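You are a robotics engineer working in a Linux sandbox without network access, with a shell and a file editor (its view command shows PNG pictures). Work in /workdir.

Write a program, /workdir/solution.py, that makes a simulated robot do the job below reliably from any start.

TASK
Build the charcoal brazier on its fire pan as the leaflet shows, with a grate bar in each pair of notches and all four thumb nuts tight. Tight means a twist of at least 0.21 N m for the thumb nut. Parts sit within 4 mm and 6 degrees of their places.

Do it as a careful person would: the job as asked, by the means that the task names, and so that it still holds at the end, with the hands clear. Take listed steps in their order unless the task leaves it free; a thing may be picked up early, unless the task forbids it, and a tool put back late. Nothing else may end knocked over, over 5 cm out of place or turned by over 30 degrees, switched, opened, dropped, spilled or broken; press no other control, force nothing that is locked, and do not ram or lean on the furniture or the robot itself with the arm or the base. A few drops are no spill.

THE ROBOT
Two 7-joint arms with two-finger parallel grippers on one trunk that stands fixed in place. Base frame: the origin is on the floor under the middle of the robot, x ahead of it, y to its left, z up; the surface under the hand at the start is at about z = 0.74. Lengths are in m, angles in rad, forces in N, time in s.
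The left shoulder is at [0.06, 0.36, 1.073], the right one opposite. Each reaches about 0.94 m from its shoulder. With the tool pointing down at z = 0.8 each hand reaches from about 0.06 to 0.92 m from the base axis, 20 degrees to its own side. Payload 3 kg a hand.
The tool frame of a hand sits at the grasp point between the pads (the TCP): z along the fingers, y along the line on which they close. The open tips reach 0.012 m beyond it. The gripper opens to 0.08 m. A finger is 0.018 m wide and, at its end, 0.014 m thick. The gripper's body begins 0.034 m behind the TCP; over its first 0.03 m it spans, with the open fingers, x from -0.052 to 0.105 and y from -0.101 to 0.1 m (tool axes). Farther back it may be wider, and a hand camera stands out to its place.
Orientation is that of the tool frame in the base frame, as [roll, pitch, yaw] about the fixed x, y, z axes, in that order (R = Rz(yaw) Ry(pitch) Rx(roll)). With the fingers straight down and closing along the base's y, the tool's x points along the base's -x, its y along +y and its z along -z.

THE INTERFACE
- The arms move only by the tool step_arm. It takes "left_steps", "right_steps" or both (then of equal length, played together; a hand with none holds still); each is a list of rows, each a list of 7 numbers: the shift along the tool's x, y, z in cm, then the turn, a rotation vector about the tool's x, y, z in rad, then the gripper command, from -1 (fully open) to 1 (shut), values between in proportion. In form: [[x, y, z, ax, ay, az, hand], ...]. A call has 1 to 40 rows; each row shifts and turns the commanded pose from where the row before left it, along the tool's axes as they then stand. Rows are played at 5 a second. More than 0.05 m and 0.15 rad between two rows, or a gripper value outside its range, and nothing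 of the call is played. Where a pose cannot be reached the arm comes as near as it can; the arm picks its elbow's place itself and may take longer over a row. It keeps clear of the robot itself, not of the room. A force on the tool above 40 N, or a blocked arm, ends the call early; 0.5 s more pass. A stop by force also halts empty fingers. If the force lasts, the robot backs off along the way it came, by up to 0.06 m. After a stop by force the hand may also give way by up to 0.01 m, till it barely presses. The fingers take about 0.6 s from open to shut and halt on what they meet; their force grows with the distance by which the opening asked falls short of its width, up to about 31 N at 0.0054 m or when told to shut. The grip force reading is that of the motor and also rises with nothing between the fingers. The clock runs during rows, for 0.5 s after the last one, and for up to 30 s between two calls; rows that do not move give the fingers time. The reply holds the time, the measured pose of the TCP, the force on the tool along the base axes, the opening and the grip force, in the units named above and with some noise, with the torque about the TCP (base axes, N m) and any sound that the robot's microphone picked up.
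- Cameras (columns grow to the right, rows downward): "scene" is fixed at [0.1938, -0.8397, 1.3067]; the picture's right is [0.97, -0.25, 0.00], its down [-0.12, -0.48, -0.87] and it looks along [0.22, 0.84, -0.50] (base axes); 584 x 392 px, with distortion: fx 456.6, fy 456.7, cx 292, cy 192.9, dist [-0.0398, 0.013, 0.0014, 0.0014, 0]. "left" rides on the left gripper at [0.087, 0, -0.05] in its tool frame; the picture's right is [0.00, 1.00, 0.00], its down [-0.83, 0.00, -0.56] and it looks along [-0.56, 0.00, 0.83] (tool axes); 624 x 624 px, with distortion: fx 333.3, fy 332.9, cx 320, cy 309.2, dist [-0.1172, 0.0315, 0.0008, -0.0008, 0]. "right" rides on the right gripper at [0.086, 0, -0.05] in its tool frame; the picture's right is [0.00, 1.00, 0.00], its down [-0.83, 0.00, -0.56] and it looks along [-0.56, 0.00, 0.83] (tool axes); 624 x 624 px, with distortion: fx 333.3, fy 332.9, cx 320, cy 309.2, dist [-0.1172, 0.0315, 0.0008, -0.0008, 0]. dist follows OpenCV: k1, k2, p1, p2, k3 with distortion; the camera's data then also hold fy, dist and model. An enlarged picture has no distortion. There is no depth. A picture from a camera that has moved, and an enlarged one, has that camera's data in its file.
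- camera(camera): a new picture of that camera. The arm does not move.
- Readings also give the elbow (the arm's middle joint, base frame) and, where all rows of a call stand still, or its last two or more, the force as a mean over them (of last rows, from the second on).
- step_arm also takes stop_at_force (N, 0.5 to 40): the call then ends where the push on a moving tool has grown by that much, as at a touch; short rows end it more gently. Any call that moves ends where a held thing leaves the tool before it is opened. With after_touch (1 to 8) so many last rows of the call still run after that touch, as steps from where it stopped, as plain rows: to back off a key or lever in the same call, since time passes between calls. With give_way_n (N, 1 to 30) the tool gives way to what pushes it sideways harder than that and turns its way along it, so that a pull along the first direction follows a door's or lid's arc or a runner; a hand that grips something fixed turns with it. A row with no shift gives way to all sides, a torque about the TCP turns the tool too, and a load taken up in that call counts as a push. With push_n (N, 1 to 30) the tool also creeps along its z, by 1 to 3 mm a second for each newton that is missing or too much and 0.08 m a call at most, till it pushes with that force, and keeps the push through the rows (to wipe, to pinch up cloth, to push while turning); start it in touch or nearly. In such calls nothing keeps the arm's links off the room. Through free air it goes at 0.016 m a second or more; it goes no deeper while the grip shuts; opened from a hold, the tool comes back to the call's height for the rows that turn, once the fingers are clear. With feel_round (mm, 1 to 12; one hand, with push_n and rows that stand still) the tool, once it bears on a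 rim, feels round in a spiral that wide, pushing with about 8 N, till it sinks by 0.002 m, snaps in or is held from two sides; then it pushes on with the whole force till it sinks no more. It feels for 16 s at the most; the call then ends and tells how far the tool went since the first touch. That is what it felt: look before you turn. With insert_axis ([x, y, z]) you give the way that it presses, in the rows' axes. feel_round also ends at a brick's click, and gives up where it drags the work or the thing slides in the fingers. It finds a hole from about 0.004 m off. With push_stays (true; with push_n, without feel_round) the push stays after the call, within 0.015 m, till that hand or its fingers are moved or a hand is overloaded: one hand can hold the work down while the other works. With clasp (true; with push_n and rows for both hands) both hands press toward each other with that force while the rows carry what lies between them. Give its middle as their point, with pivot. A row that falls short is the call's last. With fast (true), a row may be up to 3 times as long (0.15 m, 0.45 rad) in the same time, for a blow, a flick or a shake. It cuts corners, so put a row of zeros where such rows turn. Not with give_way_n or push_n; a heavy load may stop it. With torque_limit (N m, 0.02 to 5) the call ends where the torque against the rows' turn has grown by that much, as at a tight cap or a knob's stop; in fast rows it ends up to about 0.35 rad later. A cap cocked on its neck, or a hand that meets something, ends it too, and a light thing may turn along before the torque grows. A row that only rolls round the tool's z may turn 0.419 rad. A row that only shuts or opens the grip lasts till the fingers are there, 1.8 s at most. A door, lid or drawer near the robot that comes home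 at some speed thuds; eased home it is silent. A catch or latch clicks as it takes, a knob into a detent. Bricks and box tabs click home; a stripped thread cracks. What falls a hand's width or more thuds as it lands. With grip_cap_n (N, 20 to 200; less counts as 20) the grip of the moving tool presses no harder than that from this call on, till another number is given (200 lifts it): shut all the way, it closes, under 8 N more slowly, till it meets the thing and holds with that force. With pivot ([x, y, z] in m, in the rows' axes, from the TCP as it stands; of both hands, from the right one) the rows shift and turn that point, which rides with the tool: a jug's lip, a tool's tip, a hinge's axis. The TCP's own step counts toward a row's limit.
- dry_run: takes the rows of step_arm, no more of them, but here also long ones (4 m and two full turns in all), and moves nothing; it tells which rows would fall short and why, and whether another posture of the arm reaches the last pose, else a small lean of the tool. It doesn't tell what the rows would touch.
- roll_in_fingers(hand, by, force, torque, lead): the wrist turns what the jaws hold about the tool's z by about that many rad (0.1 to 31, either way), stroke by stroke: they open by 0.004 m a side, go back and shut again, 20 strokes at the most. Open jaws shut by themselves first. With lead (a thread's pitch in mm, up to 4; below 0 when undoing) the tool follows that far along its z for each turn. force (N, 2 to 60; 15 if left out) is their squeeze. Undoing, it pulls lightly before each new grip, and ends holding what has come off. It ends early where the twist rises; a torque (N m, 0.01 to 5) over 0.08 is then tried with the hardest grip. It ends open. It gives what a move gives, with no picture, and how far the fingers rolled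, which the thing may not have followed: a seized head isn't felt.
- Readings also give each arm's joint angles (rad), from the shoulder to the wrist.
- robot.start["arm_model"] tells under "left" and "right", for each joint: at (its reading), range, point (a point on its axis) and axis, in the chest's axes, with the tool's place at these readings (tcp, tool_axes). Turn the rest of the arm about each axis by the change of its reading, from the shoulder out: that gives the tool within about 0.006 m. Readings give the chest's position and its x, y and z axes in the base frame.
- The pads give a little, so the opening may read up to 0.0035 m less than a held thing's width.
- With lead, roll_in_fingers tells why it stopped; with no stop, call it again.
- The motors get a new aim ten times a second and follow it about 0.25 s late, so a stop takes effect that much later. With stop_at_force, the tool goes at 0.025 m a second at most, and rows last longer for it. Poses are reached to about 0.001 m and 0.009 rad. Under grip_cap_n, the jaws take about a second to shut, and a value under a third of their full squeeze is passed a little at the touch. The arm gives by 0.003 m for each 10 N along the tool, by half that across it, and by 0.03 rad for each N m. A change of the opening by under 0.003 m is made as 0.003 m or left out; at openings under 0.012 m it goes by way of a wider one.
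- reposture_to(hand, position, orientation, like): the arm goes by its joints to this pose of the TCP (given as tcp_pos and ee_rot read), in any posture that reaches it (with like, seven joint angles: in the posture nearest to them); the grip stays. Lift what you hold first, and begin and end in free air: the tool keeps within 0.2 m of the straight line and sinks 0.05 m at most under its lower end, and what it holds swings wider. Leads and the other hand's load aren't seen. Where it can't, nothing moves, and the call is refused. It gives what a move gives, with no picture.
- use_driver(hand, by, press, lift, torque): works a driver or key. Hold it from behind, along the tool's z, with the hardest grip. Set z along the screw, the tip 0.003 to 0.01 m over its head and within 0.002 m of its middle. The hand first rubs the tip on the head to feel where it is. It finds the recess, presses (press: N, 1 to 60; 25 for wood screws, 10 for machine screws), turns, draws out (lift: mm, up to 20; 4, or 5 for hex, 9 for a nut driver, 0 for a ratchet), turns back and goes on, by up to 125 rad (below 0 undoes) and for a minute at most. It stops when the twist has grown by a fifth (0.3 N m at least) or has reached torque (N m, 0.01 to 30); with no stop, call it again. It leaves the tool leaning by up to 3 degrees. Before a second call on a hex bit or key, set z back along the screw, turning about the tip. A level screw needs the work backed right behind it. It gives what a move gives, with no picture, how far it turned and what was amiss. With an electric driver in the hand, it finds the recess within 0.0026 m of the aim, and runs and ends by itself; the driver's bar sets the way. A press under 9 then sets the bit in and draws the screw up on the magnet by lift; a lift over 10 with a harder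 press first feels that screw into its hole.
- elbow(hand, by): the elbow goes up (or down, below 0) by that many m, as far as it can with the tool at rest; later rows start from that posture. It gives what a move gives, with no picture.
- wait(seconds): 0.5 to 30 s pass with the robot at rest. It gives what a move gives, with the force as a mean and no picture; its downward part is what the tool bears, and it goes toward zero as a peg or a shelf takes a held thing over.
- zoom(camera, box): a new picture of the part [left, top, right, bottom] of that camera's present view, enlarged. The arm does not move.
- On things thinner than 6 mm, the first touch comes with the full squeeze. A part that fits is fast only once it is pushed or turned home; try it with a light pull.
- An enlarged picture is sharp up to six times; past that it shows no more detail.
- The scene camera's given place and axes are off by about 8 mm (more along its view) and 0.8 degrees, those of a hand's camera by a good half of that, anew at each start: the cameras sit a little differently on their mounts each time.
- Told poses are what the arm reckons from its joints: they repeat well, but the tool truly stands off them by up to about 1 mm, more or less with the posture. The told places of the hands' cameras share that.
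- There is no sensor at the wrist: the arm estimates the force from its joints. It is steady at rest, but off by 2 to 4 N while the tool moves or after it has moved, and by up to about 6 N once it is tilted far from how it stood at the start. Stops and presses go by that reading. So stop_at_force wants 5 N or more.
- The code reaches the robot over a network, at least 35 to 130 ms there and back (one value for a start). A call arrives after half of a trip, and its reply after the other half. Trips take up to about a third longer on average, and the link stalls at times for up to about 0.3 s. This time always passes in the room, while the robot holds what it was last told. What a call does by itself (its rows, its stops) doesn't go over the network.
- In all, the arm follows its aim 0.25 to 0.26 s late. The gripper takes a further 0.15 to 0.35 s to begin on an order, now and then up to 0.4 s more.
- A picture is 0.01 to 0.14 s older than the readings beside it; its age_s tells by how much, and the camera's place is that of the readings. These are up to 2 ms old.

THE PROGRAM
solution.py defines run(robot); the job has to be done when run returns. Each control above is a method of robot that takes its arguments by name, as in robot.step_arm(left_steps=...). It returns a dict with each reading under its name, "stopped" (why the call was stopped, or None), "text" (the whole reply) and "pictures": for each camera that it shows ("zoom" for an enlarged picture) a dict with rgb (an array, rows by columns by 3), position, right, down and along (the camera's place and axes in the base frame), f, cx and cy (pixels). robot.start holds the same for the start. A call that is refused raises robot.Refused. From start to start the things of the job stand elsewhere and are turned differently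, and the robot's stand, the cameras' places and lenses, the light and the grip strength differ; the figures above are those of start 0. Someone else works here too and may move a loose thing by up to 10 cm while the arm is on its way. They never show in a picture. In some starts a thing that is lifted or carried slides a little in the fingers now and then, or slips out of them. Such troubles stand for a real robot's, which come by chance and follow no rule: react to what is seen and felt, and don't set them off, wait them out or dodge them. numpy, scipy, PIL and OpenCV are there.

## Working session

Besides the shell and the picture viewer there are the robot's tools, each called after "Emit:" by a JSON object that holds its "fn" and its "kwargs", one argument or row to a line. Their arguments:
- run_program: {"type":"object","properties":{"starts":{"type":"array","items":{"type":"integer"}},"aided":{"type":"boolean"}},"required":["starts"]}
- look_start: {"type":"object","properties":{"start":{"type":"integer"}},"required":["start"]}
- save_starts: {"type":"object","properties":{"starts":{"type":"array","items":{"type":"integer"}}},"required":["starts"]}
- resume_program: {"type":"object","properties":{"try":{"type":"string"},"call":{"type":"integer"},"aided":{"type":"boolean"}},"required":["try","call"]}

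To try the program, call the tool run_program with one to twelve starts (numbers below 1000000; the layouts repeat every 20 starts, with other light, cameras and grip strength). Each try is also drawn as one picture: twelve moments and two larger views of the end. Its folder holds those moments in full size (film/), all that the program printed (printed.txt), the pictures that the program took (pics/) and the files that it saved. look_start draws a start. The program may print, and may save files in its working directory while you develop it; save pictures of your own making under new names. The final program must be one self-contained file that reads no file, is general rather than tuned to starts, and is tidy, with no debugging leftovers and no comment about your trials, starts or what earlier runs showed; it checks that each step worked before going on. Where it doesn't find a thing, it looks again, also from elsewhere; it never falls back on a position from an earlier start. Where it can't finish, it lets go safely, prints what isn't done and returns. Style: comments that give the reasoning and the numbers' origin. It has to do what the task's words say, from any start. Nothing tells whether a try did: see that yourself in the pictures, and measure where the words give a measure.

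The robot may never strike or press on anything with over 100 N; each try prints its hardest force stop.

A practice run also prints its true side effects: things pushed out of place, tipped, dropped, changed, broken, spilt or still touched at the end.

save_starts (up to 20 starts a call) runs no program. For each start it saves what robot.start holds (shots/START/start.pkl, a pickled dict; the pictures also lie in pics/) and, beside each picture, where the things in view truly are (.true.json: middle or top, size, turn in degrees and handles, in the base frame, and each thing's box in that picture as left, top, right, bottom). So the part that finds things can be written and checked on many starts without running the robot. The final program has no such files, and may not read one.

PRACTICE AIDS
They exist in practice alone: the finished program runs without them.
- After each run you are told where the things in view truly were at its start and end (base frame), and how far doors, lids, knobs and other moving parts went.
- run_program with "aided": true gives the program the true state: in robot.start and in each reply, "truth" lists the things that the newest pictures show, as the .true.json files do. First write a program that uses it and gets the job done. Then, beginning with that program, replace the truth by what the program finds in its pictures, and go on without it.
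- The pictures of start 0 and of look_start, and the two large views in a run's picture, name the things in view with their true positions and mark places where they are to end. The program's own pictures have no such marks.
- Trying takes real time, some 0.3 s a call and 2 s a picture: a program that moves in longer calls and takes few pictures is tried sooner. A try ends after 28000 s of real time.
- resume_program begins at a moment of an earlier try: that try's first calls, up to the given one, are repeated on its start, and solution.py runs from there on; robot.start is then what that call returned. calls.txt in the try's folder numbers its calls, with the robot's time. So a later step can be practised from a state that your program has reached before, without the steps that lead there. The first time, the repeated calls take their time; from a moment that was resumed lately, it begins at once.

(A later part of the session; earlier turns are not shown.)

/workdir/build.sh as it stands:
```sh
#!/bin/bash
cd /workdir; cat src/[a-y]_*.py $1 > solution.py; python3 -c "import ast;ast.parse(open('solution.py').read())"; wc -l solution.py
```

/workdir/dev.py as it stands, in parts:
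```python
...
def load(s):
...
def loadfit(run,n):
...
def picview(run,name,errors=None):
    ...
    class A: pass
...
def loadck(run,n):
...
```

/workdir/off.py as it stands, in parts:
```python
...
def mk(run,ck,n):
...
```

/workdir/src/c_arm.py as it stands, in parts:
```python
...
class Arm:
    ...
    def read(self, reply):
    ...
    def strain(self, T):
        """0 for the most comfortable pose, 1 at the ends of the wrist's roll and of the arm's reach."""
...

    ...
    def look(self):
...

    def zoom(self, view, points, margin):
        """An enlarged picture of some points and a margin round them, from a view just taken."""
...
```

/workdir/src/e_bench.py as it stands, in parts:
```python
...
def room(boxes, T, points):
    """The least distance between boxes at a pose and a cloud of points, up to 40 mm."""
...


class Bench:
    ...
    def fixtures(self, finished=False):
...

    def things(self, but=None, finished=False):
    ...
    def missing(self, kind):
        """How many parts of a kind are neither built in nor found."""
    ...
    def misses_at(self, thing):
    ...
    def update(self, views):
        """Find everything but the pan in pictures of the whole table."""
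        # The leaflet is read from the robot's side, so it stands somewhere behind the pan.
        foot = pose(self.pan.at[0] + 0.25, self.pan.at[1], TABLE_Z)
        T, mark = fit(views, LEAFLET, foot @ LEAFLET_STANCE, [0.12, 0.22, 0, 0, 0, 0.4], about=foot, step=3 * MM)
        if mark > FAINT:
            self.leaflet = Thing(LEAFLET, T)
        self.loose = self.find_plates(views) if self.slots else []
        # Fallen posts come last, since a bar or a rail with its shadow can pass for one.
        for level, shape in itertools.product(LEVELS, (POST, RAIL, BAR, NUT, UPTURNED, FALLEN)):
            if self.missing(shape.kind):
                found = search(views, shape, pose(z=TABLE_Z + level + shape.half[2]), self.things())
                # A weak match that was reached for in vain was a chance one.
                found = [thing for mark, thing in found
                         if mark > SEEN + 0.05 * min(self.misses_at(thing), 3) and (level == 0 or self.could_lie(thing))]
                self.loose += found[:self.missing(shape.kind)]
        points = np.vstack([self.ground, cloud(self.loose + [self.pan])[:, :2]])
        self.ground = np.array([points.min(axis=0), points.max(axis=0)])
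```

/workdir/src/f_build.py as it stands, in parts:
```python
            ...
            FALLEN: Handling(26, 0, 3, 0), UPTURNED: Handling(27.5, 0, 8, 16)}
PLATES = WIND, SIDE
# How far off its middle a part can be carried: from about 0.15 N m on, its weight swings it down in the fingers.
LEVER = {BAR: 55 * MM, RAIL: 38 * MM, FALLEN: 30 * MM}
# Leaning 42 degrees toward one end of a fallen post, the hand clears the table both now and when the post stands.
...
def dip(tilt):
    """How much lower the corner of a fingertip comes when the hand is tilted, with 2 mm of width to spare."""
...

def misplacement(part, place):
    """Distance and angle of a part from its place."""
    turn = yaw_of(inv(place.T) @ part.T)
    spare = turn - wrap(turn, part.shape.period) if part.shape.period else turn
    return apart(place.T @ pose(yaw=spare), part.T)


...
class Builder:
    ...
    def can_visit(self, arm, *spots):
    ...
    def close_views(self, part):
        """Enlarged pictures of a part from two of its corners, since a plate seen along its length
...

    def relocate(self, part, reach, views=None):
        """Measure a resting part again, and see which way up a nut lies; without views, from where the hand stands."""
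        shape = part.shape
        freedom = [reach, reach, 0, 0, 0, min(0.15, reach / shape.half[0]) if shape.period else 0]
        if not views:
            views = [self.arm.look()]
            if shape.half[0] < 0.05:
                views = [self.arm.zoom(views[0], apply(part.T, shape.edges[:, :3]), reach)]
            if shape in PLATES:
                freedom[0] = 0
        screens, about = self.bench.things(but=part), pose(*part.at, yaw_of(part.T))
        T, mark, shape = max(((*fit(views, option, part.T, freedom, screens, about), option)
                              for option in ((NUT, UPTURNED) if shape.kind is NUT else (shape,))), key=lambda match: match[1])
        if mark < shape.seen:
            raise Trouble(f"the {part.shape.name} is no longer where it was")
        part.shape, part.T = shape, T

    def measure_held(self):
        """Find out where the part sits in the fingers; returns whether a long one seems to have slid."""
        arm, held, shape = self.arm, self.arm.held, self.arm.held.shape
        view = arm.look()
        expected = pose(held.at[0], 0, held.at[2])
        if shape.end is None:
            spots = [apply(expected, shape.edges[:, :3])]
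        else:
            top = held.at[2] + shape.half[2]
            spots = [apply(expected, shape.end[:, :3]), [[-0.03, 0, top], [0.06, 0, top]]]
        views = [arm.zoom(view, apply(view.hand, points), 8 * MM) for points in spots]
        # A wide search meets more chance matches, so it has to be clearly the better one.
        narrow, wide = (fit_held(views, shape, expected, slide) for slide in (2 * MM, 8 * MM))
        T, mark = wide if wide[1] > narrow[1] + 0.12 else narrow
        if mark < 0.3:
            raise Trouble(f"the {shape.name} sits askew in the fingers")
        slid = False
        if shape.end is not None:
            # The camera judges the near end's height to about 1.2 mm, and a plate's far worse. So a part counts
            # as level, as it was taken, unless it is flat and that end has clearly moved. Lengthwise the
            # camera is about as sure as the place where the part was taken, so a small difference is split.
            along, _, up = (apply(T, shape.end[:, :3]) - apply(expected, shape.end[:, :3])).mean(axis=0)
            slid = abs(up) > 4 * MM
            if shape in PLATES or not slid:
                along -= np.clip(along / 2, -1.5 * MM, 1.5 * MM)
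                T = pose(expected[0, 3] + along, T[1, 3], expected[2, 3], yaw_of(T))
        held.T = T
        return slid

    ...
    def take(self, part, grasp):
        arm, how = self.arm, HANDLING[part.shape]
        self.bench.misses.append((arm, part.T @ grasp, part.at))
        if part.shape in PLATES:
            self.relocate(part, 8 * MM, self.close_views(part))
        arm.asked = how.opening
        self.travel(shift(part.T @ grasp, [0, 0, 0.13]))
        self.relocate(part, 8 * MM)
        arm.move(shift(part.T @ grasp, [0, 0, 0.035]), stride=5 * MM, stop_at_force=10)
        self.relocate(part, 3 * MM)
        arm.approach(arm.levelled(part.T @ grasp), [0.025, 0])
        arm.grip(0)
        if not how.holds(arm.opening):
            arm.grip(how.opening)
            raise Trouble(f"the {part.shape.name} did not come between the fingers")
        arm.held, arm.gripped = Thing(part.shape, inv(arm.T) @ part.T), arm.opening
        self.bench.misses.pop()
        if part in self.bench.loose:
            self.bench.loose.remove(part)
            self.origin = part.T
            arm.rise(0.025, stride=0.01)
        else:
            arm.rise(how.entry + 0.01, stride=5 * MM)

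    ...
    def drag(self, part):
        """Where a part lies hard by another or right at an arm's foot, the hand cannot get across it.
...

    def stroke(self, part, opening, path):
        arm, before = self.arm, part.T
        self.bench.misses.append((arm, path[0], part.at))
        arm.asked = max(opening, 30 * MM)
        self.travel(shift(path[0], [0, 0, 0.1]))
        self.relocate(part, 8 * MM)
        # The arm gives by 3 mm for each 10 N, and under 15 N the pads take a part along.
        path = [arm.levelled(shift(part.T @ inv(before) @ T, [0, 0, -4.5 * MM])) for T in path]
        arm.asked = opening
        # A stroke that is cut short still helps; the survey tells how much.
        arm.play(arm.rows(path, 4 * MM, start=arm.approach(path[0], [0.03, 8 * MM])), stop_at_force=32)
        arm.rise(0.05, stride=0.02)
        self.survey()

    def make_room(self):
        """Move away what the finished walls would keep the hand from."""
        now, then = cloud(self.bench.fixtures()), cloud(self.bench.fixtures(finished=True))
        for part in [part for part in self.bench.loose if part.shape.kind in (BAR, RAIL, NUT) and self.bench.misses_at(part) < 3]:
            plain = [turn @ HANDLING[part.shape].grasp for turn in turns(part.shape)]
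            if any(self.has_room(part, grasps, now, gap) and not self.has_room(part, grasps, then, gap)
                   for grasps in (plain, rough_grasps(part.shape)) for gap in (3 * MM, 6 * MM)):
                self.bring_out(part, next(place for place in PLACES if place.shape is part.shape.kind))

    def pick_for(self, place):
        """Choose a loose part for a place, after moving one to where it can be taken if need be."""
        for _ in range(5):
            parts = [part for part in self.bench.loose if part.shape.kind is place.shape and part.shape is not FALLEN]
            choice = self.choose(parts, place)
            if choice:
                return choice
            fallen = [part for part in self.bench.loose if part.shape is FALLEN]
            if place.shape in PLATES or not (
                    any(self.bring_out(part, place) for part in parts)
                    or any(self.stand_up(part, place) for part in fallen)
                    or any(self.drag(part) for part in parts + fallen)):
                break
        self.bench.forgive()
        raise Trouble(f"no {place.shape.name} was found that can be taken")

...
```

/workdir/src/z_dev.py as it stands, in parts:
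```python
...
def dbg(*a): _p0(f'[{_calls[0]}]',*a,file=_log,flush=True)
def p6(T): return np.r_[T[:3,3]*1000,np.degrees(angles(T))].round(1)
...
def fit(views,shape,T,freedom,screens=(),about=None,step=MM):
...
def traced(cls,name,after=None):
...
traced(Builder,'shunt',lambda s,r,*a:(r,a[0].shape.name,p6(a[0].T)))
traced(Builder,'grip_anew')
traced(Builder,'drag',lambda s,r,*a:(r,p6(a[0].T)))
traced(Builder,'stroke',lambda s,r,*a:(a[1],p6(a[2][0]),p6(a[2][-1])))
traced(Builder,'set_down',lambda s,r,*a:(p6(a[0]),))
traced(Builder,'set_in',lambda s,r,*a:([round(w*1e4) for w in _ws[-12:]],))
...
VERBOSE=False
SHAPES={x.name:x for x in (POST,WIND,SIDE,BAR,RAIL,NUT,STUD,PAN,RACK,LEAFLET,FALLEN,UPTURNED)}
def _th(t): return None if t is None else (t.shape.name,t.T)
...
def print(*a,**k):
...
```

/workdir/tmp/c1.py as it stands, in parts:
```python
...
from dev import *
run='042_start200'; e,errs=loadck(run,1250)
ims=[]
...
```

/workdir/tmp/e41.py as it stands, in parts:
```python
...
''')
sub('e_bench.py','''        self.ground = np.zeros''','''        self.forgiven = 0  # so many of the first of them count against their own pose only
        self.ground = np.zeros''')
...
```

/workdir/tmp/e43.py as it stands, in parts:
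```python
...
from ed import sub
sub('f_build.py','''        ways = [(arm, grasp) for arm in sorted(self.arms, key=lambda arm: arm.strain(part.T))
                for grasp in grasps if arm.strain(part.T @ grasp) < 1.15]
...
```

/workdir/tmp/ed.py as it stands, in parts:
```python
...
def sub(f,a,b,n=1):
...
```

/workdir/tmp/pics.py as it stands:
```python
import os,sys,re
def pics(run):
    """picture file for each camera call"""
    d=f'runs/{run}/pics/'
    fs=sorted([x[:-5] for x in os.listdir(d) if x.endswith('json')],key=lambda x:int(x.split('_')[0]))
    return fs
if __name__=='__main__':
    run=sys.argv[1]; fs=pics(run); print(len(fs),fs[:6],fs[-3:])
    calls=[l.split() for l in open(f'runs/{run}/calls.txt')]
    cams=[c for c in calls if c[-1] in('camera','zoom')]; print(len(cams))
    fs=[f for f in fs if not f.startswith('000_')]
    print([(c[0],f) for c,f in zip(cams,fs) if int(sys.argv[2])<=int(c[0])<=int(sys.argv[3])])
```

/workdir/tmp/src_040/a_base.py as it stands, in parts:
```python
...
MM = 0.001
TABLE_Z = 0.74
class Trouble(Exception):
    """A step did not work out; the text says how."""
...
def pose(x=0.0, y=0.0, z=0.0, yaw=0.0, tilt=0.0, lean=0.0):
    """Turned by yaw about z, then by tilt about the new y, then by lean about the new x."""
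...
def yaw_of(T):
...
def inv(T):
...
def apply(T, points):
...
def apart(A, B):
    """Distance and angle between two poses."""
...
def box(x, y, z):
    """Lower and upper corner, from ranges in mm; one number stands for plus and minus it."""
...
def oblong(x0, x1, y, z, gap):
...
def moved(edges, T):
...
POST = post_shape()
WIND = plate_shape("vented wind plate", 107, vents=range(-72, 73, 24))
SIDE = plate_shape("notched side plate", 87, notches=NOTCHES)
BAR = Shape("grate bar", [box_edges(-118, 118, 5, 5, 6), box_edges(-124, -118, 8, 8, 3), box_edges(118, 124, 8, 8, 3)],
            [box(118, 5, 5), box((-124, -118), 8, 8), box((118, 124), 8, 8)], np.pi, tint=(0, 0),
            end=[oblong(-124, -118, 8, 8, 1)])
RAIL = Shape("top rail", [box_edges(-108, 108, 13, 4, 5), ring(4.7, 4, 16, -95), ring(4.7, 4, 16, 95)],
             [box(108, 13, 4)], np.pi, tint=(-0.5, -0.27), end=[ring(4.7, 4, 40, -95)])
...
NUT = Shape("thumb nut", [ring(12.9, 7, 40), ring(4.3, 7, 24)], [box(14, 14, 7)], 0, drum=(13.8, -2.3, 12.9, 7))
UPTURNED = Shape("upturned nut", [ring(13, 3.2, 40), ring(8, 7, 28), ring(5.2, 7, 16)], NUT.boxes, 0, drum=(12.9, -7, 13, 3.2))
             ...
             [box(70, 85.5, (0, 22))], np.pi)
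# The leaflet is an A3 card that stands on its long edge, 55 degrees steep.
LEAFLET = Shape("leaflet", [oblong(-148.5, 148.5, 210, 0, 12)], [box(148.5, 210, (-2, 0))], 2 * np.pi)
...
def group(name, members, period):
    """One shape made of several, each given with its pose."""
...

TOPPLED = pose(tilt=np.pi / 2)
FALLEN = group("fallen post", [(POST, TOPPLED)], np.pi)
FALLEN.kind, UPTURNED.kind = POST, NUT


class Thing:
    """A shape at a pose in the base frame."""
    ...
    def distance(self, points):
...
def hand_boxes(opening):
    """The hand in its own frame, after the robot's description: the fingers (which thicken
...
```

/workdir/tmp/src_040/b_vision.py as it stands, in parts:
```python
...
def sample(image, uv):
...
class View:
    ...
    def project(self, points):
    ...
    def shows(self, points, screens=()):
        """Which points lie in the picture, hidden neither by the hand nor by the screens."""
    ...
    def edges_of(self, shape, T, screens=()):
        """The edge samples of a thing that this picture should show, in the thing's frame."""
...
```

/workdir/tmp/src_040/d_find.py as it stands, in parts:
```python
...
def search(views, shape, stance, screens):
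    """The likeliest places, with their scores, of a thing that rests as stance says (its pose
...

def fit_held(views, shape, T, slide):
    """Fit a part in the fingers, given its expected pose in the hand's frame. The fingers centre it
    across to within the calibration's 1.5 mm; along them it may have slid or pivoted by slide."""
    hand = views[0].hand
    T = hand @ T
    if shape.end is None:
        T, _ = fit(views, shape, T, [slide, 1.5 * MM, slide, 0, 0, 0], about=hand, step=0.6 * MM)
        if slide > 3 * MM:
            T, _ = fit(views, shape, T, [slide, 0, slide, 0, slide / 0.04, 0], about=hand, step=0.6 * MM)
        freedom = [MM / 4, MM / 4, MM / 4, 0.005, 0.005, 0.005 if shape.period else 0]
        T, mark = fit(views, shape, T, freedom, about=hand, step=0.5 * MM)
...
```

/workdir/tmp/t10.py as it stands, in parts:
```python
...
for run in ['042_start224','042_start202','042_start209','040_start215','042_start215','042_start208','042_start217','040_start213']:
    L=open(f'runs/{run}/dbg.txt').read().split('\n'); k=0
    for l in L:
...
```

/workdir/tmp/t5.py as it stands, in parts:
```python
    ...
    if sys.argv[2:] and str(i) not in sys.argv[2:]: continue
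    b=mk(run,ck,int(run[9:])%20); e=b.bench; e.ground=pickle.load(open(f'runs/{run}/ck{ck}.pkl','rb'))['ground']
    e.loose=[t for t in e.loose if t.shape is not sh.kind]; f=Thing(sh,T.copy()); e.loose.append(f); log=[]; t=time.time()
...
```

View /workdir/tmp/o.jpg

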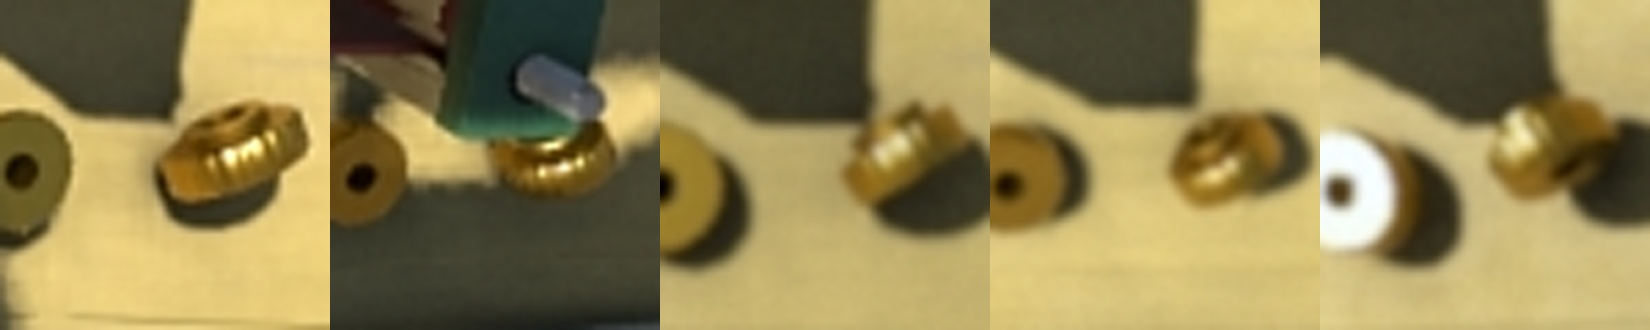

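```bash
cd /workdir && cp -r src tmp/src_042 && cat > tmp/e1.py <<'E'
import sys; sys.path.insert(0,'/workdir/tmp')
from ed import sub
sub('a_base.py','''TOPPLED = pose(tilt=np.pi / 2)
FALLEN = group("fallen post", [(POST, TOPPLED)], np.pi)
FALLEN.kind, UPTURNED.kind = POST, NUT
''','''class Wheel(Shape):
    """A nut that stands on its rim, its collar toward -x. Its edges are its outline from above;
    from one side it looks like an upright nut, from the other like an upturned one."""

    def seen_from(self, eye):
        shape, T = (NUT, TOPPLED) if eye[0] > 0 else (UPTURNED, inv(TOPPLED))
        return moved(shape.seen_from(apply(inv(T), eye)), T)


TOPPLED = pose(tilt=np.pi / 2)
FALLEN = group("fallen post", [(POST, TOPPLED)], np.pi)
WHEEL = Wheel("nut on its rim", [oblong(-2.8, 7, 13.3, 0, 2)], [box(7, 13.5, 13.5)], 2 * np.pi, seen=0.35)
FALLEN.kind, UPTURNED.kind, WHEEL.kind = POST, NUT, NUT
''')
E
python3 tmp/e1.py; sed -i 's/FALLEN,UPTURNED)}/FALLEN,UPTURNED,WHEEL)}/' dev.py src/z_dev.py
cat > tmp/c2.py <<'E'
import sys,time; sys.path.insert(0,'/workdir'); sys.path.insert(0,'/workdir/tmp')
from dev import *
from pics import pics
run='042_start200'
import re
L=open(f'runs/{run}/dbg.txt').read().split('\n')
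ups=[int(l[1:l.index(']')]) for l in L if '] update' in l]; print(ups)
calls=[l.split() for l in open(f'runs/{run}/calls.txt')]
cams=[c for c in calls if c[-1] in('camera','zoom')]; fs=[f for f in pics(run) if not f.startswith('000_')]
C=[(int(c[0]),f) for c,f in zip(cams,fs)]
cks=sorted(int(x[2:-4]) for x in __import__('os').listdir(f'runs/{run}') if x.startswith('ck'))
for u in ups[-9:-4]:
    names=[f for c,f in C if u-34<c<=u and 'zoom' not in f][-8:]
    e,errs=loadck(run,max(c for c in cks if c<u))
    V=[picview(run,n,errs[0 if 'left' in n else 1]) for n in names]
    t=time.time(); r=search(V,WHEEL,pose(z=TABLE_Z+WHEEL.half[2]),e.fixtures())
    print(u,len(V),round(time.time()-t),[(round(m,2),*p6(x.T)[[0,1,3]].round().tolist()) for m,x in r[:5]])
    r=search(V,NUT,pose(z=TABLE_Z+NUT.half[2]),e.fixtures()); print('    nut',[(round(m,2),*p6(x.T)[[0,1]].round().tolist()) for m,x in r[:6]])
E
./py tmp/c2.py
```

```text
[131, 423, 476, 1310, 1495, 1599, 1644, 1689, 1734, 1779, 1824, 1869, 1914, 1959, 2004, 2049]
1689 8 6 [(0.67, 909.0, -612.0, -120.0), (0.3, 214.0, -545.0, -9.0), (0.28, 405.0, -568.0, 88.0), (0.25, 847.0, 722.0, 101.0), (0.24, 848.0, 686.0, 92.0)]
    nut [(0.36, 299.0, -653.0), (0.29, 189.0, 691.0), (0.29, 362.0, -656.0), (0.28, 174.0, 528.0), (0.28, 202.0, -570.0), (0.27, 269.0, -572.0)]
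1734 8 6 [(0.43, 288.0, 722.0, -150.0), (0.23, 189.0, -566.0, 76.0), (0.23, 351.0, 747.0, -83.0), (0.21, 318.0, 742.0, -87.0), (0.2, 235.0, 748.0, -83.0)]
    nut [(0.36, 271.0, -676.0), (0.35, 387.0, 727.0), (0.31, 269.0, 715.0), (0.28, 252.0, -639.0), (0.25, 191.0, -590.0), (0.25, 175.0, 562.0)]
1779 8 4 [(0.79, 887.0, -579.0, -150.0), (0.24, 341.0, -566.0, -89.0), (0.24, 204.0, 747.0, -83.0), (0.21, 336.0, 747.0, -84.0)]
    nut [(0.32, 250.0, 723.0), (0.32, 266.0, -630.0), (0.3, 246.0, -658.0), (0.29, 689.0, -642.0), (0.28, 273.0, 697.0), (0.28, 254.0, -568.0)]
1824 8 6 [(0.63, 871.0, -592.0, 67.0), (0.37, 406.0, -567.0, -88.0), (0.28, 271.0, -569.0, 92.0), (0.28, 553.0, -571.0, 92.0), (0.26, 846.0, 685.0, 92.0)]
    nut [(0.32, 244.0, -613.0), (0.31, 444.0, -573.0), (0.29, 351.0, -575.0), (0.28, 363.0, -657.0), (0.28, 216.0, 688.0), (0.28, 204.0, -570.0)]
1869 8 6 [(0.4, 406.0, 689.0, 93.0), (0.25, 352.0, 747.0, -83.0), (0.25, 320.0, 748.0, -87.0), (0.21, 484.0, 747.0, -100.0), (0.2, 442.0, 747.0, -88.0)]
    nut [(0.37, 388.0, 726.0), (0.31, 270.0, 694.0), (0.3, 309.0, 694.0), (0.29, 175.0, 507.0), (0.29, 271.0, -676.0), (0.28, 191.0, -589.0)]
```

```bash
cd /workdir && cat > tmp/c3.py <<'E'
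exec(open('tmp/c2.py').read().split('for u in ups')[0])
ims=[]
for u in ups[-9:-6]:
    names=[f for c,f in C if u-34<c<=u and 'zoom' not in f][-8:]
    e,errs=loadck(run,max(c for c in cks if c<u))
    V=[picview(run,n,errs[0 if 'left' in n else 1]) for n in names]
    scr=e.fixtures()
    R=[fit(V,WHEEL,pose(0.563,0.26,0.7535,y),[0.008,0.008,0,0,0,0.4],scr,step=1.5*MM) for y in np.arange(8)*np.pi/4]
    print(names,[(round(m,2),*p6(T)[[0,1,3]].round().tolist()) for T,m in R])
    T,m=max(R,key=lambda r:r[1]); row=[]
    for v in V:
        if v.shows(T[:3,3],scr):
            uu,w=v.project(T[:3,3]).astype(int); im=np.pad(v.rgb,((40,40),(40,40),(0,0)))[w+15:w+65,uu+15:uu+65]; im=cv2.resize(im,(250,250),interpolation=cv2.INTER_CUBIC)
            for a,b in v.project(apply(T,v.edges_of(WHEEL,T,scr)[:,:3])): cv2.circle(im,(int((a-uu+25.5)*5),int((b-w+25.5)*5)),1,(0,255,255),-1)
            row.append(im)
    ims.append(np.hstack((row+[np.zeros((250,250,3),np.uint8)]*6)[:6]))
cv2.imwrite('tmp/o.jpg',np.vstack(ims)[:,:,::-1])
E
./py tmp/c3.py
```

```text
[131, 423, 476, 1310, 1495, 1599, 1644, 1689, 1734, 1779, 1824, 1869, 1914, 1959, 2004, 2049]
['1735_left', '1738_left', '1741_left', '1744_left', '1749_right', '1752_right', '1755_right', '1758_right'] [(0.14, 570.0, 269.0, 2.0), (0.25, 561.0, 273.0, 48.0), (0.17, 560.0, 270.0, 73.0), (0.1, 552.0, 258.0, 162.0), (0.14, 570.0, 269.0, 176.0), (0.29, 562.0, 275.0, -156.0), (0.1, 557.0, 268.0, -66.0), (0.14, 557.0, 254.0, -28.0)]
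['1780_left', '1783_left', '1786_left', '1789_left', '1794_right', '1797_right', '1800_right', '1803_right'] [(0.02, 564.0, 269.0, -28.0), (0.36, 559.0, 273.0, 34.0), (0.18, 561.0, 270.0, 67.0), (0.1, 566.0, 266.0, 160.0), (0.1, 566.0, 267.0, 171.0), (0.26, 561.0, 272.0, -137.0), (0.07, 559.0, 269.0, -62.0), (0.11, 558.0, 260.0, -23.0)]
['1826_left', '1829_left', '1832_left', '1835_left', '1840_right', '1843_right', '1846_right', '1849_right'] [(0.17, 565.0, 269.0, -5.0), (0.22, 560.0, 272.0, 63.0), (0.16, 558.0, 270.0, 75.0), (0.09, 551.0, 259.0, 160.0), (0.12, 566.0, 269.0, 167.0), (0.28, 561.0, 274.0, -159.0), (0.01, 556.0, 268.0, -64.0), (0.13, 558.0, 253.0, -21.0)]
```

View /workdir/tmp/o.jpg

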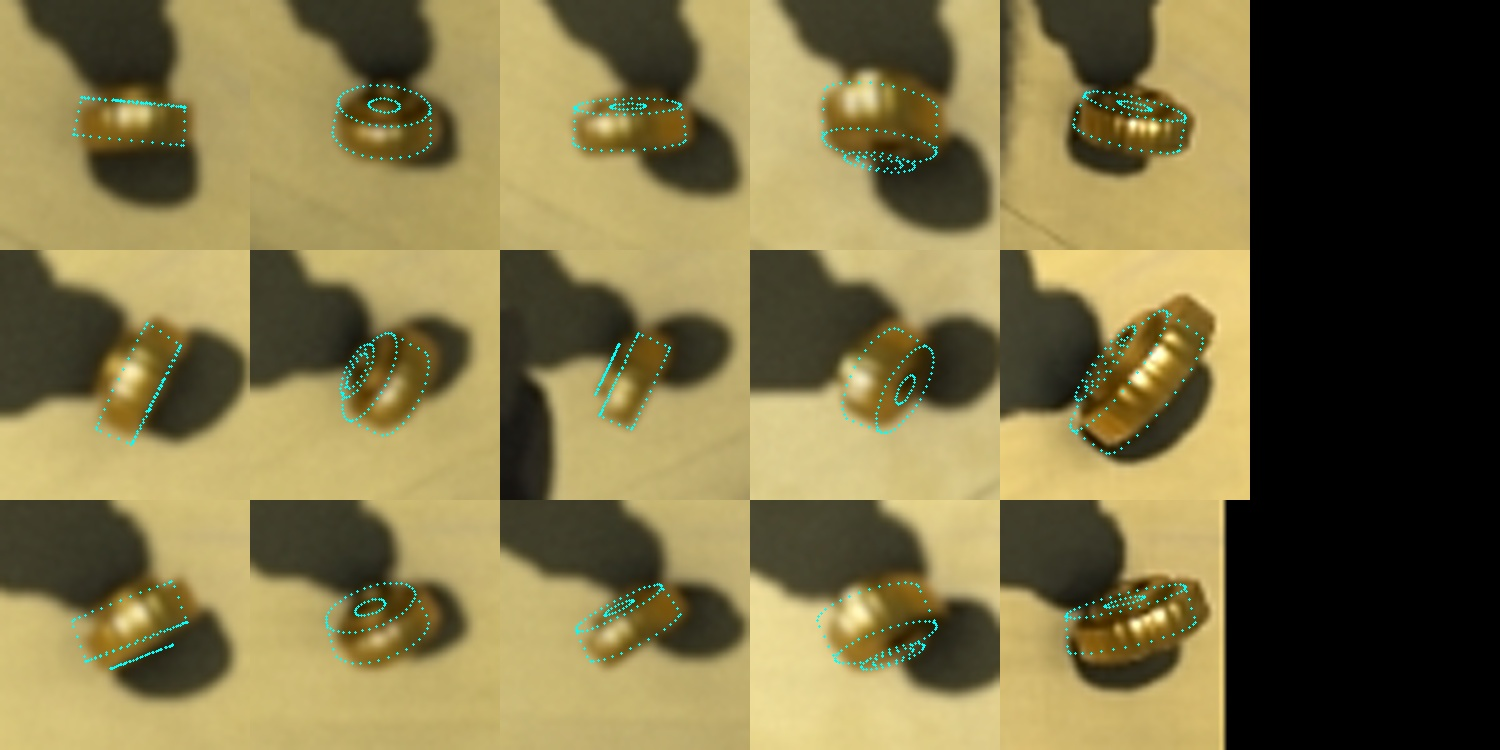

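```bash
cd /workdir && cat > tmp/e2.py <<'E'
import sys; sys.path.insert(0,'/workdir/tmp')
from ed import sub
sub('a_base.py','''    """A nut that stands on its rim, its collar toward -x. Its edges are its outline from above;
    from one side it looks like an upright nut, from the other like an upturned one."""''','''    """A nut that stands on its rim, its collar toward -x. From one side it looks like
    an upright nut, from the other like an upturned one."""''')
sub('a_base.py','''[oblong(-2.8, 7, 13.3, 0, 2)], [box(7, 13.5, 13.5)], 2 * np.pi, seen=0.35)''','''[moved(NUT.edges, TOPPLED)], [box(7, 13.5, 13.5)], 2 * np.pi, seen=0.15)''')
sub('d_find.py','''def fit_held(''','''def search_wheel(views, ground, screens):
    """A nut that stands on its rim somewhere on that stretch of the table, or None. Its shiny rim shows
    few edges, so it is sought by its colour: brass has about half as much blue for its green as the table."""
    height = TABLE_Z + WHEEL.half[2]
    points = np.dstack(np.broadcast_arrays(*np.meshgrid(*[np.arange(low, high, 3 * MM) for low, high in ground.T]), height))
    total, count = np.zeros(points.shape[:2]), np.zeros(points.shape[:2])
    for view in views:
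        colour = np.log(sample(view.rgb, view.project(points)) + 10.0)
        seen, yellow = view.shows(points, screens), colour[..., 1] - colour[..., 2]
        if seen.any():
            total += seen * (yellow - np.median(yellow[seen]))
            count += seen
    # The mean over three cells and over the views, of which one alone counts half.
    brass = cv2.blur(total / np.maximum(count, 2), (3, 3))
    brass[np.min([thing.distance(points) for thing in screens], axis=0) < 4 * MM] = 0
    if brass.max() < 0.25:
        return None
    middle = points.reshape(-1, 3)[brass.argmax()]
    T, _ = max((fit(views, WHEEL, pose(*middle, yaw), [8 * MM, 8 * MM, 0, 0, 0, 0.4], screens, step=1.5 * MM)
                for yaw in np.arange(8) * np.pi / 4), key=lambda match: match[1])
    return Thing(WHEEL, T)


def fit_held(''')
E
python3 tmp/e2.py
cat > tmp/c4.py <<'E'
import sys,time,os; sys.path.insert(0,'/workdir'); sys.path.insert(0,'/workdir/tmp')
from dev import *
from pics import pics
import inspect as I
src=open('src/d_find.py').read(); a=src.index('def search_wheel'); b=src.index('def fit_held')
exec(src[a:b].replace("    if brass.max() < 0.25:","    print('  max',round(brass.max(),2),points.reshape(-1,3)[brass.argmax()][:2].round(3),end=' '); global BR; BR=brass\n    if brass.max() < 0.25:"))
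for run in sys.argv[1:]:
    L=open(f'runs/{run}/dbg.txt').read().split('\n')
    ups=[int(l[1:l.index(']')]) for l in L if '] update' in l]
    calls=[l.split() for l in open(f'runs/{run}/calls.txt')]
    cams=[c for c in calls if c[-1] in('camera','zoom')]; fs=[f for f in pics(run) if not f.startswith('000_')]
    C=[(int(c[0]),f) for c,f in zip(cams,fs)]
    cks=sorted(int(x[2:-4]) for x in os.listdir(f'runs/{run}') if x.startswith('ck'))
    for u in (ups[-9:-6] if run=='042_start200' else ups[:1]):
        if u==ups[0]:
            cal=[int(l[1:l.index(']')]) for l in L if '] calibrate' in l]
            names=[f for c,f in C if cal[0]<c and 'left' in f][:4]+[f for c,f in C if cal[1]<c<=u and 'right' in f][:4]; ck=cks[0]
        else: names=[f for c,f in C if u-34<c<=u and 'zoom' not in f][-8:]; ck=max(c for c in cks if c<u)
        e,errs=loadck(run,ck); g=pickle.load(open(f'runs/{run}/ck{ck}.pkl','rb'))['ground']
        V=[picview(run,n,errs[0 if 'left' in n else 1]) for n in names]
        t=time.time(); print(run,u,len(V),end='')
        r=search_wheel(V,g+[[-0.03],[0.08]],e.things() if u==ups[0] else e.fixtures()); print(r and p6(r.T)[[0,1,3]],round(time.time()-t,1))
E
./py tmp/c4.py 042_start{200,201,202,204,207,208,209,215,217,218,219,224} 040_start{203,205,206,210,211,212,213,214,216}
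```

```text
042_start200 1689 8  max 0.64 [0.555 0.283] [558.2 274.5  32.4] 6.2
042_start200 1734 8  max 0.66 [0.555 0.283] [557.8 275.1  31.1] 5.6
042_start200 1779 8  max 0.64 [0.555 0.283] [558.1 274.6  31.9] 5.7
042_start201 135 8  max 0.19 [0.597 0.251] None 4.3
042_start202 135 8  max 0.22 [0.769 0.326] None 4.4
042_start204 124 8  max 0.25 [0.176 0.528] None 4.8
042_start207 134 8  max 0.17 [0.611 0.283] None 3.7
042_start208 134 8  max 0.23 [0.646 0.016] None 5.3
042_start209 135 8  max 0.22 [ 0.406 -0.148] None 3.7
042_start215 134 8  max 0.33 [0.628 0.284] [632.8 293.8 -76.1] 6.6
042_start217 134 8  max 0.39 [0.662 0.093] [664.6  84.2 107.2] 7.3
042_start218 134 8  max 0.22 [0.637 0.263] None 3.2
042_start219 133 8  max 0.4 [0.722 0.275] [734.9 275.   62. ] 6.3
042_start224 124 8  max 0.25 [0.176 0.571] [176.1 581.5  62.8] 5.9
040_start203 135 8  max 0.2 [0.602 0.107] None 4.2
040_start205 133 8  max 0.43 [0.702 0.429] [710.6 430.3  20.7] 5.5
040_start206 135 8  max 0.22 [0.626 0.206] None 4.3
040_start210 134 8  max 0.21 [ 0.6   -0.035] None 3.6
040_start211 131 8  max 0.22 [0.596 0.232] None 3.4
040_start212 124 8  max 0.22 [0.17  0.522] None 4.6
040_start213 135 8  max 0.4 [ 0.575 -0.049] [578.3 -38.4 -85.2] 5.5
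040_start214 134 8  max 0.26 [0.585 0.285] [586.2 295.8 101.8] 6.1
040_start216 130 8  max 0.2 [0.493 0.3  ] None 4.0
```

```bash
cd /workdir && cat > tmp/e3.py <<'E'
import sys; sys.path.insert(0,'/workdir/tmp')
from ed import sub
sub('d_find.py','''    if brass.max() < 0.25:
''','''    if brass.max() < 0.45:  # such a nut scores some 0.65, the leaflet's print up to 0.4
''')
sub('d_find.py','''        self.ground = np.array([points.min(axis=0), points.max(axis=0)])
''','''        self.ground = np.array([points.min(axis=0), points.max(axis=0)])
        if self.missing(NUT):
            self.loose += filter(None, [search_wheel(views, self.ground + [[-0.06], [0.06]], self.things())])
''')
sub('a_base.py','''# The leaflet is an A3 card''','''PLATE_FOOT = pose(z=-36 * MM)  # the point of a plate that lies in the middle of its slot
# The leaflet is an A3 card''')
sub('f_build.py','''def misplacement(part, place):''','''def righted(T):
    """The pose of a plate in its slot, with its lean taken out."""
    return pose(*(T @ PLATE_FOOT)[:3, 3], yaw_of(T)) @ inv(PLATE_FOOT)


def misplacement(part, place):''')
sub('f_build.py','''    def relocate(self, part, reach, views=None):
        """Measure a resting part again, and see which way up a nut lies; without views, from where the hand stands."""
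        shape = part.shape
        freedom = [reach, reach, 0, 0, 0, min(0.15, reach / shape.half[0]) if shape.period else 0]
        if not views:
            views = [self.arm.look()]
            if shape.half[0] < 0.05:
                views = [self.arm.zoom(views[0], apply(part.T, shape.edges[:, :3]), reach)]
            if shape in PLATES:
                freedom[0] = 0
        screens, about = self.bench.things(but=part), pose(*part.at, yaw_of(part.T))
        T, mark, shape = max(((*fit(views, option, part.T, freedom, screens, about), option)
                              for option in ((NUT, UPTURNED) if shape.kind is NUT else (shape,))), key=lambda match: match[1])
''','''    def locate_plate(self, plate):
        """Measure a plate in the rack. It can slide along its slot, and lean in it by 0.1 rad to either side."""
        shape, screens = plate.shape, self.bench.things(but=plate)
        for _ in range(2):
            views, foot = self.close_views(plate), righted(plate.T) @ PLATE_FOOT
            T, _ = max((fit(views, shape, foot @ pose(lean=lean) @ inv(PLATE_FOOT), [0.05, 0.012, 0, 0, 0, 0.06], screens, foot)
                        for lean in (0, 0.1, -0.1)), key=lambda match: match[1])
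            T, mark = fit(views, shape, T, [MM, 2 * MM, 0, 0.05, 0, 0.01], screens, T @ pose(z=shape.half[2]))
            # Far from where it was expected, a match may be a chance one, and an end may lie outside the pictures.
            near = apart(T, plate.T)[0] < 15 * MM
            if mark < (shape.seen if near else 0.38):
                raise Trouble(f"the {shape.name} is no longer where it was")
            plate.T = T
            if near:
                break

    def relocate(self, part, reach):
        """Measure a resting part again from where the hand stands, and see which way up a nut lies."""
        shape, view = part.shape, self.arm.look()
        if shape.half[0] < 0.05:
            view = self.arm.zoom(view, apply(part.T, shape.edges[:, :3]), reach)
        # From above, a plate's ends do not show.
        freedom = [reach * (shape not in PLATES), reach, 0, 0, 0, min(0.15, reach / shape.half[0]) if shape.period else 0]
        screens, about = self.bench.things(but=part), pose(*part.at, yaw_of(part.T))
        T, mark, shape = max(((*fit([view], option, part.T, freedom, screens, about), option)
                              for option in (LYING_NUTS if shape in LYING_NUTS else (shape,))), key=lambda match: match[1])
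''')
sub('f_build.py','''PLATES = WIND, SIDE
''','''PLATES = WIND, SIDE
LYING_NUTS = NUT, UPTURNED
''')
sub('f_build.py','''            self.relocate(part, 8 * MM, self.close_views(part))
''','''            self.locate_plate(part)
''')
sub('f_build.py','''            self.origin = part.T
''','''            self.origin = righted(part.T) if part.shape in PLATES else part.T
''')
sub('f_build.py','''            slid = abs(up) > 4 * MM
''','''            slid = abs(up) > (7 if shape in PLATES else 4) * MM
''')
sub('f_build.py','''    def stroke(self, part, opening, path):
        arm, before = self.arm, part.T''','''    def topple(self, wheel):
        """Push over a nut that stands on its rim, by its upper third and if possible toward its collar,
        so that it ends upright. Returns whether there was a way."""
        obstacles, boxes = self.bench.obstacles(wheel), hand_boxes(4 * MM)
        for way, turn, tilt in itertools.product((1, -1), (0, np.pi), (0, 0.3)):
            path = [wheel.T @ pose(way * x * MM, 0, 21 * MM + dip(tilt), turn, tilt) for x in (26, -5)]
            for arm in sorted(self.arms, key=lambda arm: arm.strain(path[0])):
                if all(arm.strain(T) < 1.15 and room(boxes, T, obstacles) > 3 * MM for T in path) and self.can_visit(arm, *path):
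                    self.stroke(wheel, 4 * MM, path)
                    return True
        return False

    def stroke(self, part, opening, path):
        """Lead the fingertips along a path of poses, 4.5 mm lower, and see what that has done to the part."""
        arm, before = self.arm, part.T''')
sub('f_build.py','''if part.shape.kind in (BAR, RAIL, NUT) and self.bench.misses_at(part) < 3]''','''if part.shape in (BAR, RAIL, *LYING_NUTS) and self.bench.misses_at(part) < 3]''')
sub('f_build.py','''if part.shape.kind is place.shape and part.shape is not FALLEN]''','''if part.shape.kind is place.shape and part.shape not in (FALLEN, WHEEL)]''')
sub('f_build.py','''                    or any(self.drag(part) for part in parts + fallen)):''','''                    or any(self.topple(part) for part in self.bench.loose if part.shape is WHEEL and place.shape is NUT)
                    or any(self.drag(part) for part in parts + fallen)):''')
sub('z_dev.py','''traced(Builder,'grip_anew')
''','''traced(Builder,'grip_anew')
traced(Builder,'topple',lambda s,r,*a:(r,p6(a[0].T)))
traced(Builder,'locate_plate',lambda s,r,*a:(p6(a[0].T),))
''')
E
python3 tmp/e3.py && ./build.sh "src/z_dev.py src/z_run1.py"; grep -n "HANDLING\[" src/f_build.py | cut -c1-140
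```

```text
46:    return [turn @ pose(along, 0, HANDLING[shape].grasp[2, 3] + dip(tilt), 0, tilt)
347:        arm, how = self.arm, HANDLING[part.shape]
460:        arm.grip(HANDLING[shape].opening)
469:        entry = HANDLING[shape].entry - rest
498:        how = HANDLING[place.shape]
526:        arm.grip(HANDLING[NUT].opening)
539:            if arm.opening < HANDLING[NUT].width or to_go < -20:
548:        how, giver = HANDLING[NUT], self.arm
572:        how, pan, found = HANDLING[part.shape], self.bench.pan.T, []
588:        grasp = HANDLING[place.shape].grasp
607:                    and room(hand_boxes(HANDLING[part.shape].opening), T @ grasp, obstacles) > 8 * MM
614:        obstacles, boxes = self.bench.obstacles(part), hand_boxes(HANDLING[part.shape].opening)
651:        boxes = hand_boxes(HANDLING[part.shape].opening)
699:            plain = [turn @ HANDLING[part.shape].grasp for turn in turns(part.shape)]
729:        obstacles, boxes = cloud(self.bench.things()), hand_boxes(HANDLING[shape].opening)
782:        self.take(part, HANDLING[shape].grasp)Traceback (most recent call last):
  File "/workdir/tmp/e3.py", line 6, in <module>
    sub('d_find.py','''        self.ground = np.array([points.min(axis=0), points.max(axis=0)])
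    ~~~^^^^^^^^^^^^^^^^^^^^^^^^^^^^^^^^^^^^^^^^^^^^^^^^^^^^^^^^^^^^^^^^^^^^^^^^^^^^^^^^^^^^^^^^
    ''','''        self.ground = np.array([points.min(axis=0), points.max(axis=0)])
    ^^^^^^^^^^^^^^^^^^^^^^^^^^^^^^^^^^^^^^^^^^^^^^^^^^^^^^^^^^^^^^^^^^^^^^^^^^^^^^^
            if self.missing(NUT):
            ^^^^^^^^^^^^^^^^^^^^^
                self.loose += filter(None, [search_wheel(views, self.ground + [[-0.06], [0.06]], self.things())])
                ^^^^^^^^^^^^^^^^^^^^^^^^^^^^^^^^^^^^^^^^^^^^^^^^^^^^^^^^^^^^^^^^^^^^^^^^^^^^^^^^^^^^^^^^^^^^^^^^^
    ''')
    ^^^^
  File "/workdir/tmp/ed.py", line 3, in sub
    s=open('src/'+f).read(); assert s.count(a)>=1,(f,a); assert n==0 or s.count(a)==n,(f,a,s.count(a)); open('src/'+f,'w').write(s.replace(a,b))
                                    ^^^^^^^^^^^^^
AssertionError: ('d_find.py', '        self.ground = np.array([points.min(axis=0), points.max(axis=0)])\n')
```

```bash
cd /workdir && python3 - <<'E'
s=open('tmp/e3.py').read()
a=s.index("sub('d_find.py','''    if brass"); b=s.index("sub('d_find.py','''        self.ground")
s=s[:a]+s[b:].replace("sub('d_find.py','''        self.ground","sub('e_bench.py','''        self.ground")
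open('tmp/e3.py','w').write(s)
E
python3 tmp/e3.py && ./build.sh "src/z_dev.py src/z_run1.py"; cat tmp/t9.py
```

```text
2025 solution.py
import sys,os; sys.path.insert(0,'/workdir')
from off import *
first={}
for run in sorted(os.listdir('runs')):
    if run[:3] in ('026','030','032','035'):
        cks=sorted(int(x[2:-4]) for x in os.listdir('runs/'+run) if x.startswith('ck'))
        if cks and len(pickle.load(open(f'runs/{run}/ck{cks[0]}.pkl','rb'))['bench'][2])==0: first[int(run[9:])%20]=(run,cks[0])
RMIN=float(sys.argv[2])
for s,(run,ck) in sorted(first.items()):
    if s not in eval(sys.argv[1]): continue
    b=mk(run,ck,s); e=b.bench; log=[]; t=time.time()
    def cv(arm,*sp):
        ob=cloud(e.things()); ok=all(RMIN<arm.radius(T)<0.82 and not arm.crowds(T) and arm.wrist_room(T,ob)>5*MM for T in sp)
        if ok: b.arm=arm
        return ok
    b.can_visit=cv
    def st(p,o,path): log.append(f"{b.arm.side} r{b.arm.radius(path[0])*1000:.0f} {p6(path[0])} {p6(path[-1])}"); log.append(f'DRAG({p.shape.name[:7]} {p.at[0]*1000:.0f},{p.at[1]*1000:.0f})'); p.T=path[-1]@inv(path[0])@p.T
    b.stroke=st; b.take=lambda p,g:(log.append(f'{b.arm.side[0]}:{p.shape.name[:7]}({p.at[0]*1000:.0f},{p.at[1]*1000:.0f} r{b.arm.radius(p.T@g)*1000:.0f})'),e.loose.remove(p),setattr(b,'sh',p.shape)); b.set_down=lambda T:e.loose.append(Thing(b.sh,T))
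    for place in PLACES:
        if place in PLACES[:5]: b.make_room()
        try: part,goal=b.pick_for(place)
        except Trouble as x: log.append('FAIL '+place.shape.name); continue
        r=b.arm.radius(part.T@HANDLING[part.shape].grasp)
        if r<0.3: log.append(f'near:{part.shape.name[:7]} r{r*1000:.0f}')
        e.loose.remove(part); e.built.append(place)
    print(s,len(e.loose),' '.join(log),f'{time.time()-t:.0f}s',flush=True)
```

```bash
cd /workdir && cat > tmp/c5.py <<'E'
import sys,os,re,time; sys.path.insert(0,'/workdir')
from off import *
b=mk('042_start200',1564,0); e=b.bench
e.loose=[Thing(WHEEL,pose(0.558,0.2745,0.7535,np.radians(32)))]
b.stroke=lambda p,o,path:print('   stroke',b.arm.side,p6(p.T),p6(path[0]),p6(path[-1]))
print(b.topple(e.loose[0]))
for run,n in (('042_start224',132),('042_start202',125),('042_start209',127),('042_start215',103)):
    views,shape,T,scr,R=loadfit(run,n); b.close_views=lambda p:views; e.things=lambda but=None:scr
    p=Thing(shape,T)
    try: b.locate_plate(p); print(p6(T),p6(p.T),p6(righted(p.T)))
    except Trouble as x: print(x)
E
./py tmp/c5.py
```

```text
   stroke left [558.  274.5 753.5  32.    0.    0. ] [580.  288.3 774.5  32.    0.    0. ] [553.8 271.9 774.5  32.    0.    0. ]
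True
[ 467.1 -113.7  791.    65.4    0.     0. ] [478.8 -96.7 790.9  65.6   0.    6.1] [475.3 -95.2 791.1  65.6   0.    0. ]
[ 643.3 -266.8  791.    99.9    0.     0. ] [ 636.2 -267.8  790.8  100.1    0.    -6.1] [ 640.  -267.2  791.   100.1    0.     0. ]
the vented wind plate is no longer where it was
[ 409.7 -225.9  791.   102.     0.     0. ] [ 412.  -224.9  791.   102.1    0.     0.1] [ 411.9 -224.9  791.   102.1    0.     0. ]
```

```bash
cd /workdir && cat > tmp/s1.py <<'E'
import re,glob,numpy as np
for f in sorted(glob.glob('runs/0[234]*/dbg.txt')):
    if '/035' in f: continue
    L=open(f).read().split('\n'); last=None
    calls={int(l.split()[0]):l.split() for l in open(f.replace('dbg','calls')) if l.split() and l.split()[0].isdigit()}
    for i,l in enumerate(L):
        m=re.match(r'\[(\d+)\] take (left|right) (.*?) \[\s*([-\d.]+)\s+([-\d.]+)',l)
        if m: last=(int(m[1]),m[3],float(m[4]),float(m[5]))
        m=re.match(r'\[(\d+)\]\s+step_arm \w+ p \[\s*([-\d.]+)\s+([-\d.]+)\s+([-\d.]+).*row (\d+).*held thing left',l)
        if m:
            nxt=L[i+1]
            if 'take TROUBLE' in nxt: print(f[5:-8],nxt.split('the ')[1][:10],'in lift'); continue
            if last: print(f[5:-8],last[1][:10],'calls after',int(m[1])-last[0],'row',m[5],'dxy',round(np.hypot(float(m[2])*1000-last[2],float(m[3])*1000-last[3])),'z',m[4],'thud' if 'thud' in l else '')
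E
./py tmp/s1.py
```

```text
022_start0 post slipp in lift
022_start11 post slipp in lift
022_start4 thumb nut calls after 270 row 1 dxy 493 z 0.8764 
022_start6 post slipp in lift
026_start0 grate bar calls after 2 row 5 dxy 1 z 0.9529 thud
026_start11 top rail calls after 14 row 5 dxy 189 z 0.9123 
029_start0 thumb nut calls after 2 row 4 dxy 0 z 0.893 
030_start1 post slipp in lift
030_start1 post calls after 2 row 15 dxy 378 z 1.0619 thud
030_start11 right arm  in lift
030_start11 top rail calls after 2 row 7 dxy 54 z 0.9406 thud
030_start11 thumb nut  in lift
030_start5 thumb nut calls after 2 row 6 dxy 24 z 0.9202 thud
030_start7 thumb nut calls after 2 row 11 dxy 207 z 1.0042 thud
030_start7 thumb nut calls after 2 row 4 dxy 1 z 0.8916 
030_start7 thumb nut  in lift
031_start5 upturned n in lift
032_start1 grate bar calls after 5 row 14 dxy 256 z 0.9048 thud
032_start1 grate bar calls after 2 row 3 dxy 1 z 0.8668 
032_start1 grate bar calls after 2 row 6 dxy 100 z 0.9064 thud
032_start102 post calls after 2 row 3 dxy 0 z 0.931 
032_start102 thumb nut calls after 2 row 6 dxy 53 z 0.9087 thud
032_start109 post slipp in lift
032_start109 post calls after 2 row 18 dxy 394 z 1.0041 thud
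032_start109 post slipp in lift
032_start109 post calls after 2 row 4 dxy 1 z 0.946 
032_start109 grate bar  in lift
032_start109 top rail calls after 2 row 4 dxy 14 z 0.91 
032_start112 post calls after 3 row 7 dxy 94 z 0.9835 thud
032_start112 notched si calls after 4 row 4 dxy 2 z 0.9601 
032_start112 notched si calls after 14 row 13 dxy 88 z 0.9987 thud
032_start117 post calls after 2 row 14 dxy 308 z 1.0024 thud
040_start200 thumb nut calls after 2 row 19 dxy 66 z 0.9131 thud
040_start200 top rail calls after 2 row 4 dxy 13 z 0.8856 
040_start200 thumb nut calls after 2 row 4 dxy 0 z 0.8918 
040_start200 upturned n calls after 1 row 6 dxy 1 z 0.9769 thud
040_start206 post slipp in lift
040_start210 thumb nut  in lift
040_start210 grate bar calls after 2 row 5 dxy 34 z 0.9243 
040_start211 thumb nut calls after 2 row 6 dxy 68 z 0.9118 thud
040_start213 grate bar calls after 2 row 3 dxy 34 z 0.8688 
040_start213 thumb nut calls after 2 row 14 dxy 353 z 0.9298 thud
040_start214 post slipp in lift
040_start214 post slipp in lift
040_start215 vented win calls after 2 row 4 dxy 19 z 0.9609 
040_start215 grate bar calls after 2 row 5 dxy 34 z 0.923 
040_start215 grate bar calls after 2 row 7 dxy 77 z 0.9247 thud
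040_start215 top rail calls after 2 row 19 dxy 497 z 0.9342 thud
042_start200 thumb nut calls after 2 row 10 dxy 199 z 0.9233 thud
042_start200 thumb nut  in lift
042_start202 vented win in lift
042_start202 vented win in lift
042_start209 thumb nut calls after 2 row 32 dxy 115 z 0.8142 
042_start209 post slipp in lift
042_start209 vented win calls after 14 row 4 dxy 299 z 0.87 
042_start215 vented win in lift
042_start215 thumb nut calls after 2 row 17 dxy 391 z 0.9314 thud
042_start224 post calls after 2 row 5 dxy 14 z 0.9761 thud
042_start224 post slipp in lift
```

```bash
cd /workdir && ./build.sh "" && python3 - <<'E'
import ast,re,collections
s=open('solution.py').read(); t=ast.parse(s)
names=collections.Counter(re.findall(r'[A-Za-z_]\w*',s))
for n in ast.walk(t):
    if isinstance(n,(ast.FunctionDef,ast.ClassDef)) and names[n.name]<2: print('unused',n.name)
    if isinstance(n,ast.Name) and isinstance(n.ctx,ast.Store) and names[n.id]<2: print('unused var',n.id)
print(max(len(l) for l in s.split('\n')), [i for i,l in enumerate(s.split('\n'),1) if len(l)>130])
E
grep -n -i "trial\|start [0-9]\|earlier\|debug\|TODO" solution.py; python3 -c "import solution"
```

```text
1869 solution.py
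133 [1726, 1759]
457:        def misfit(trial, start=x, found=found):
458:            trial_pose = posed(trial)
459:            rows = [((view.project(apply(trial_pose, edges[:, :3])) - pixel) * normal).sum(1) * weight / scale
461:            return np.concatenate(rows + [0.2 * (trial - start)]) / reach
```

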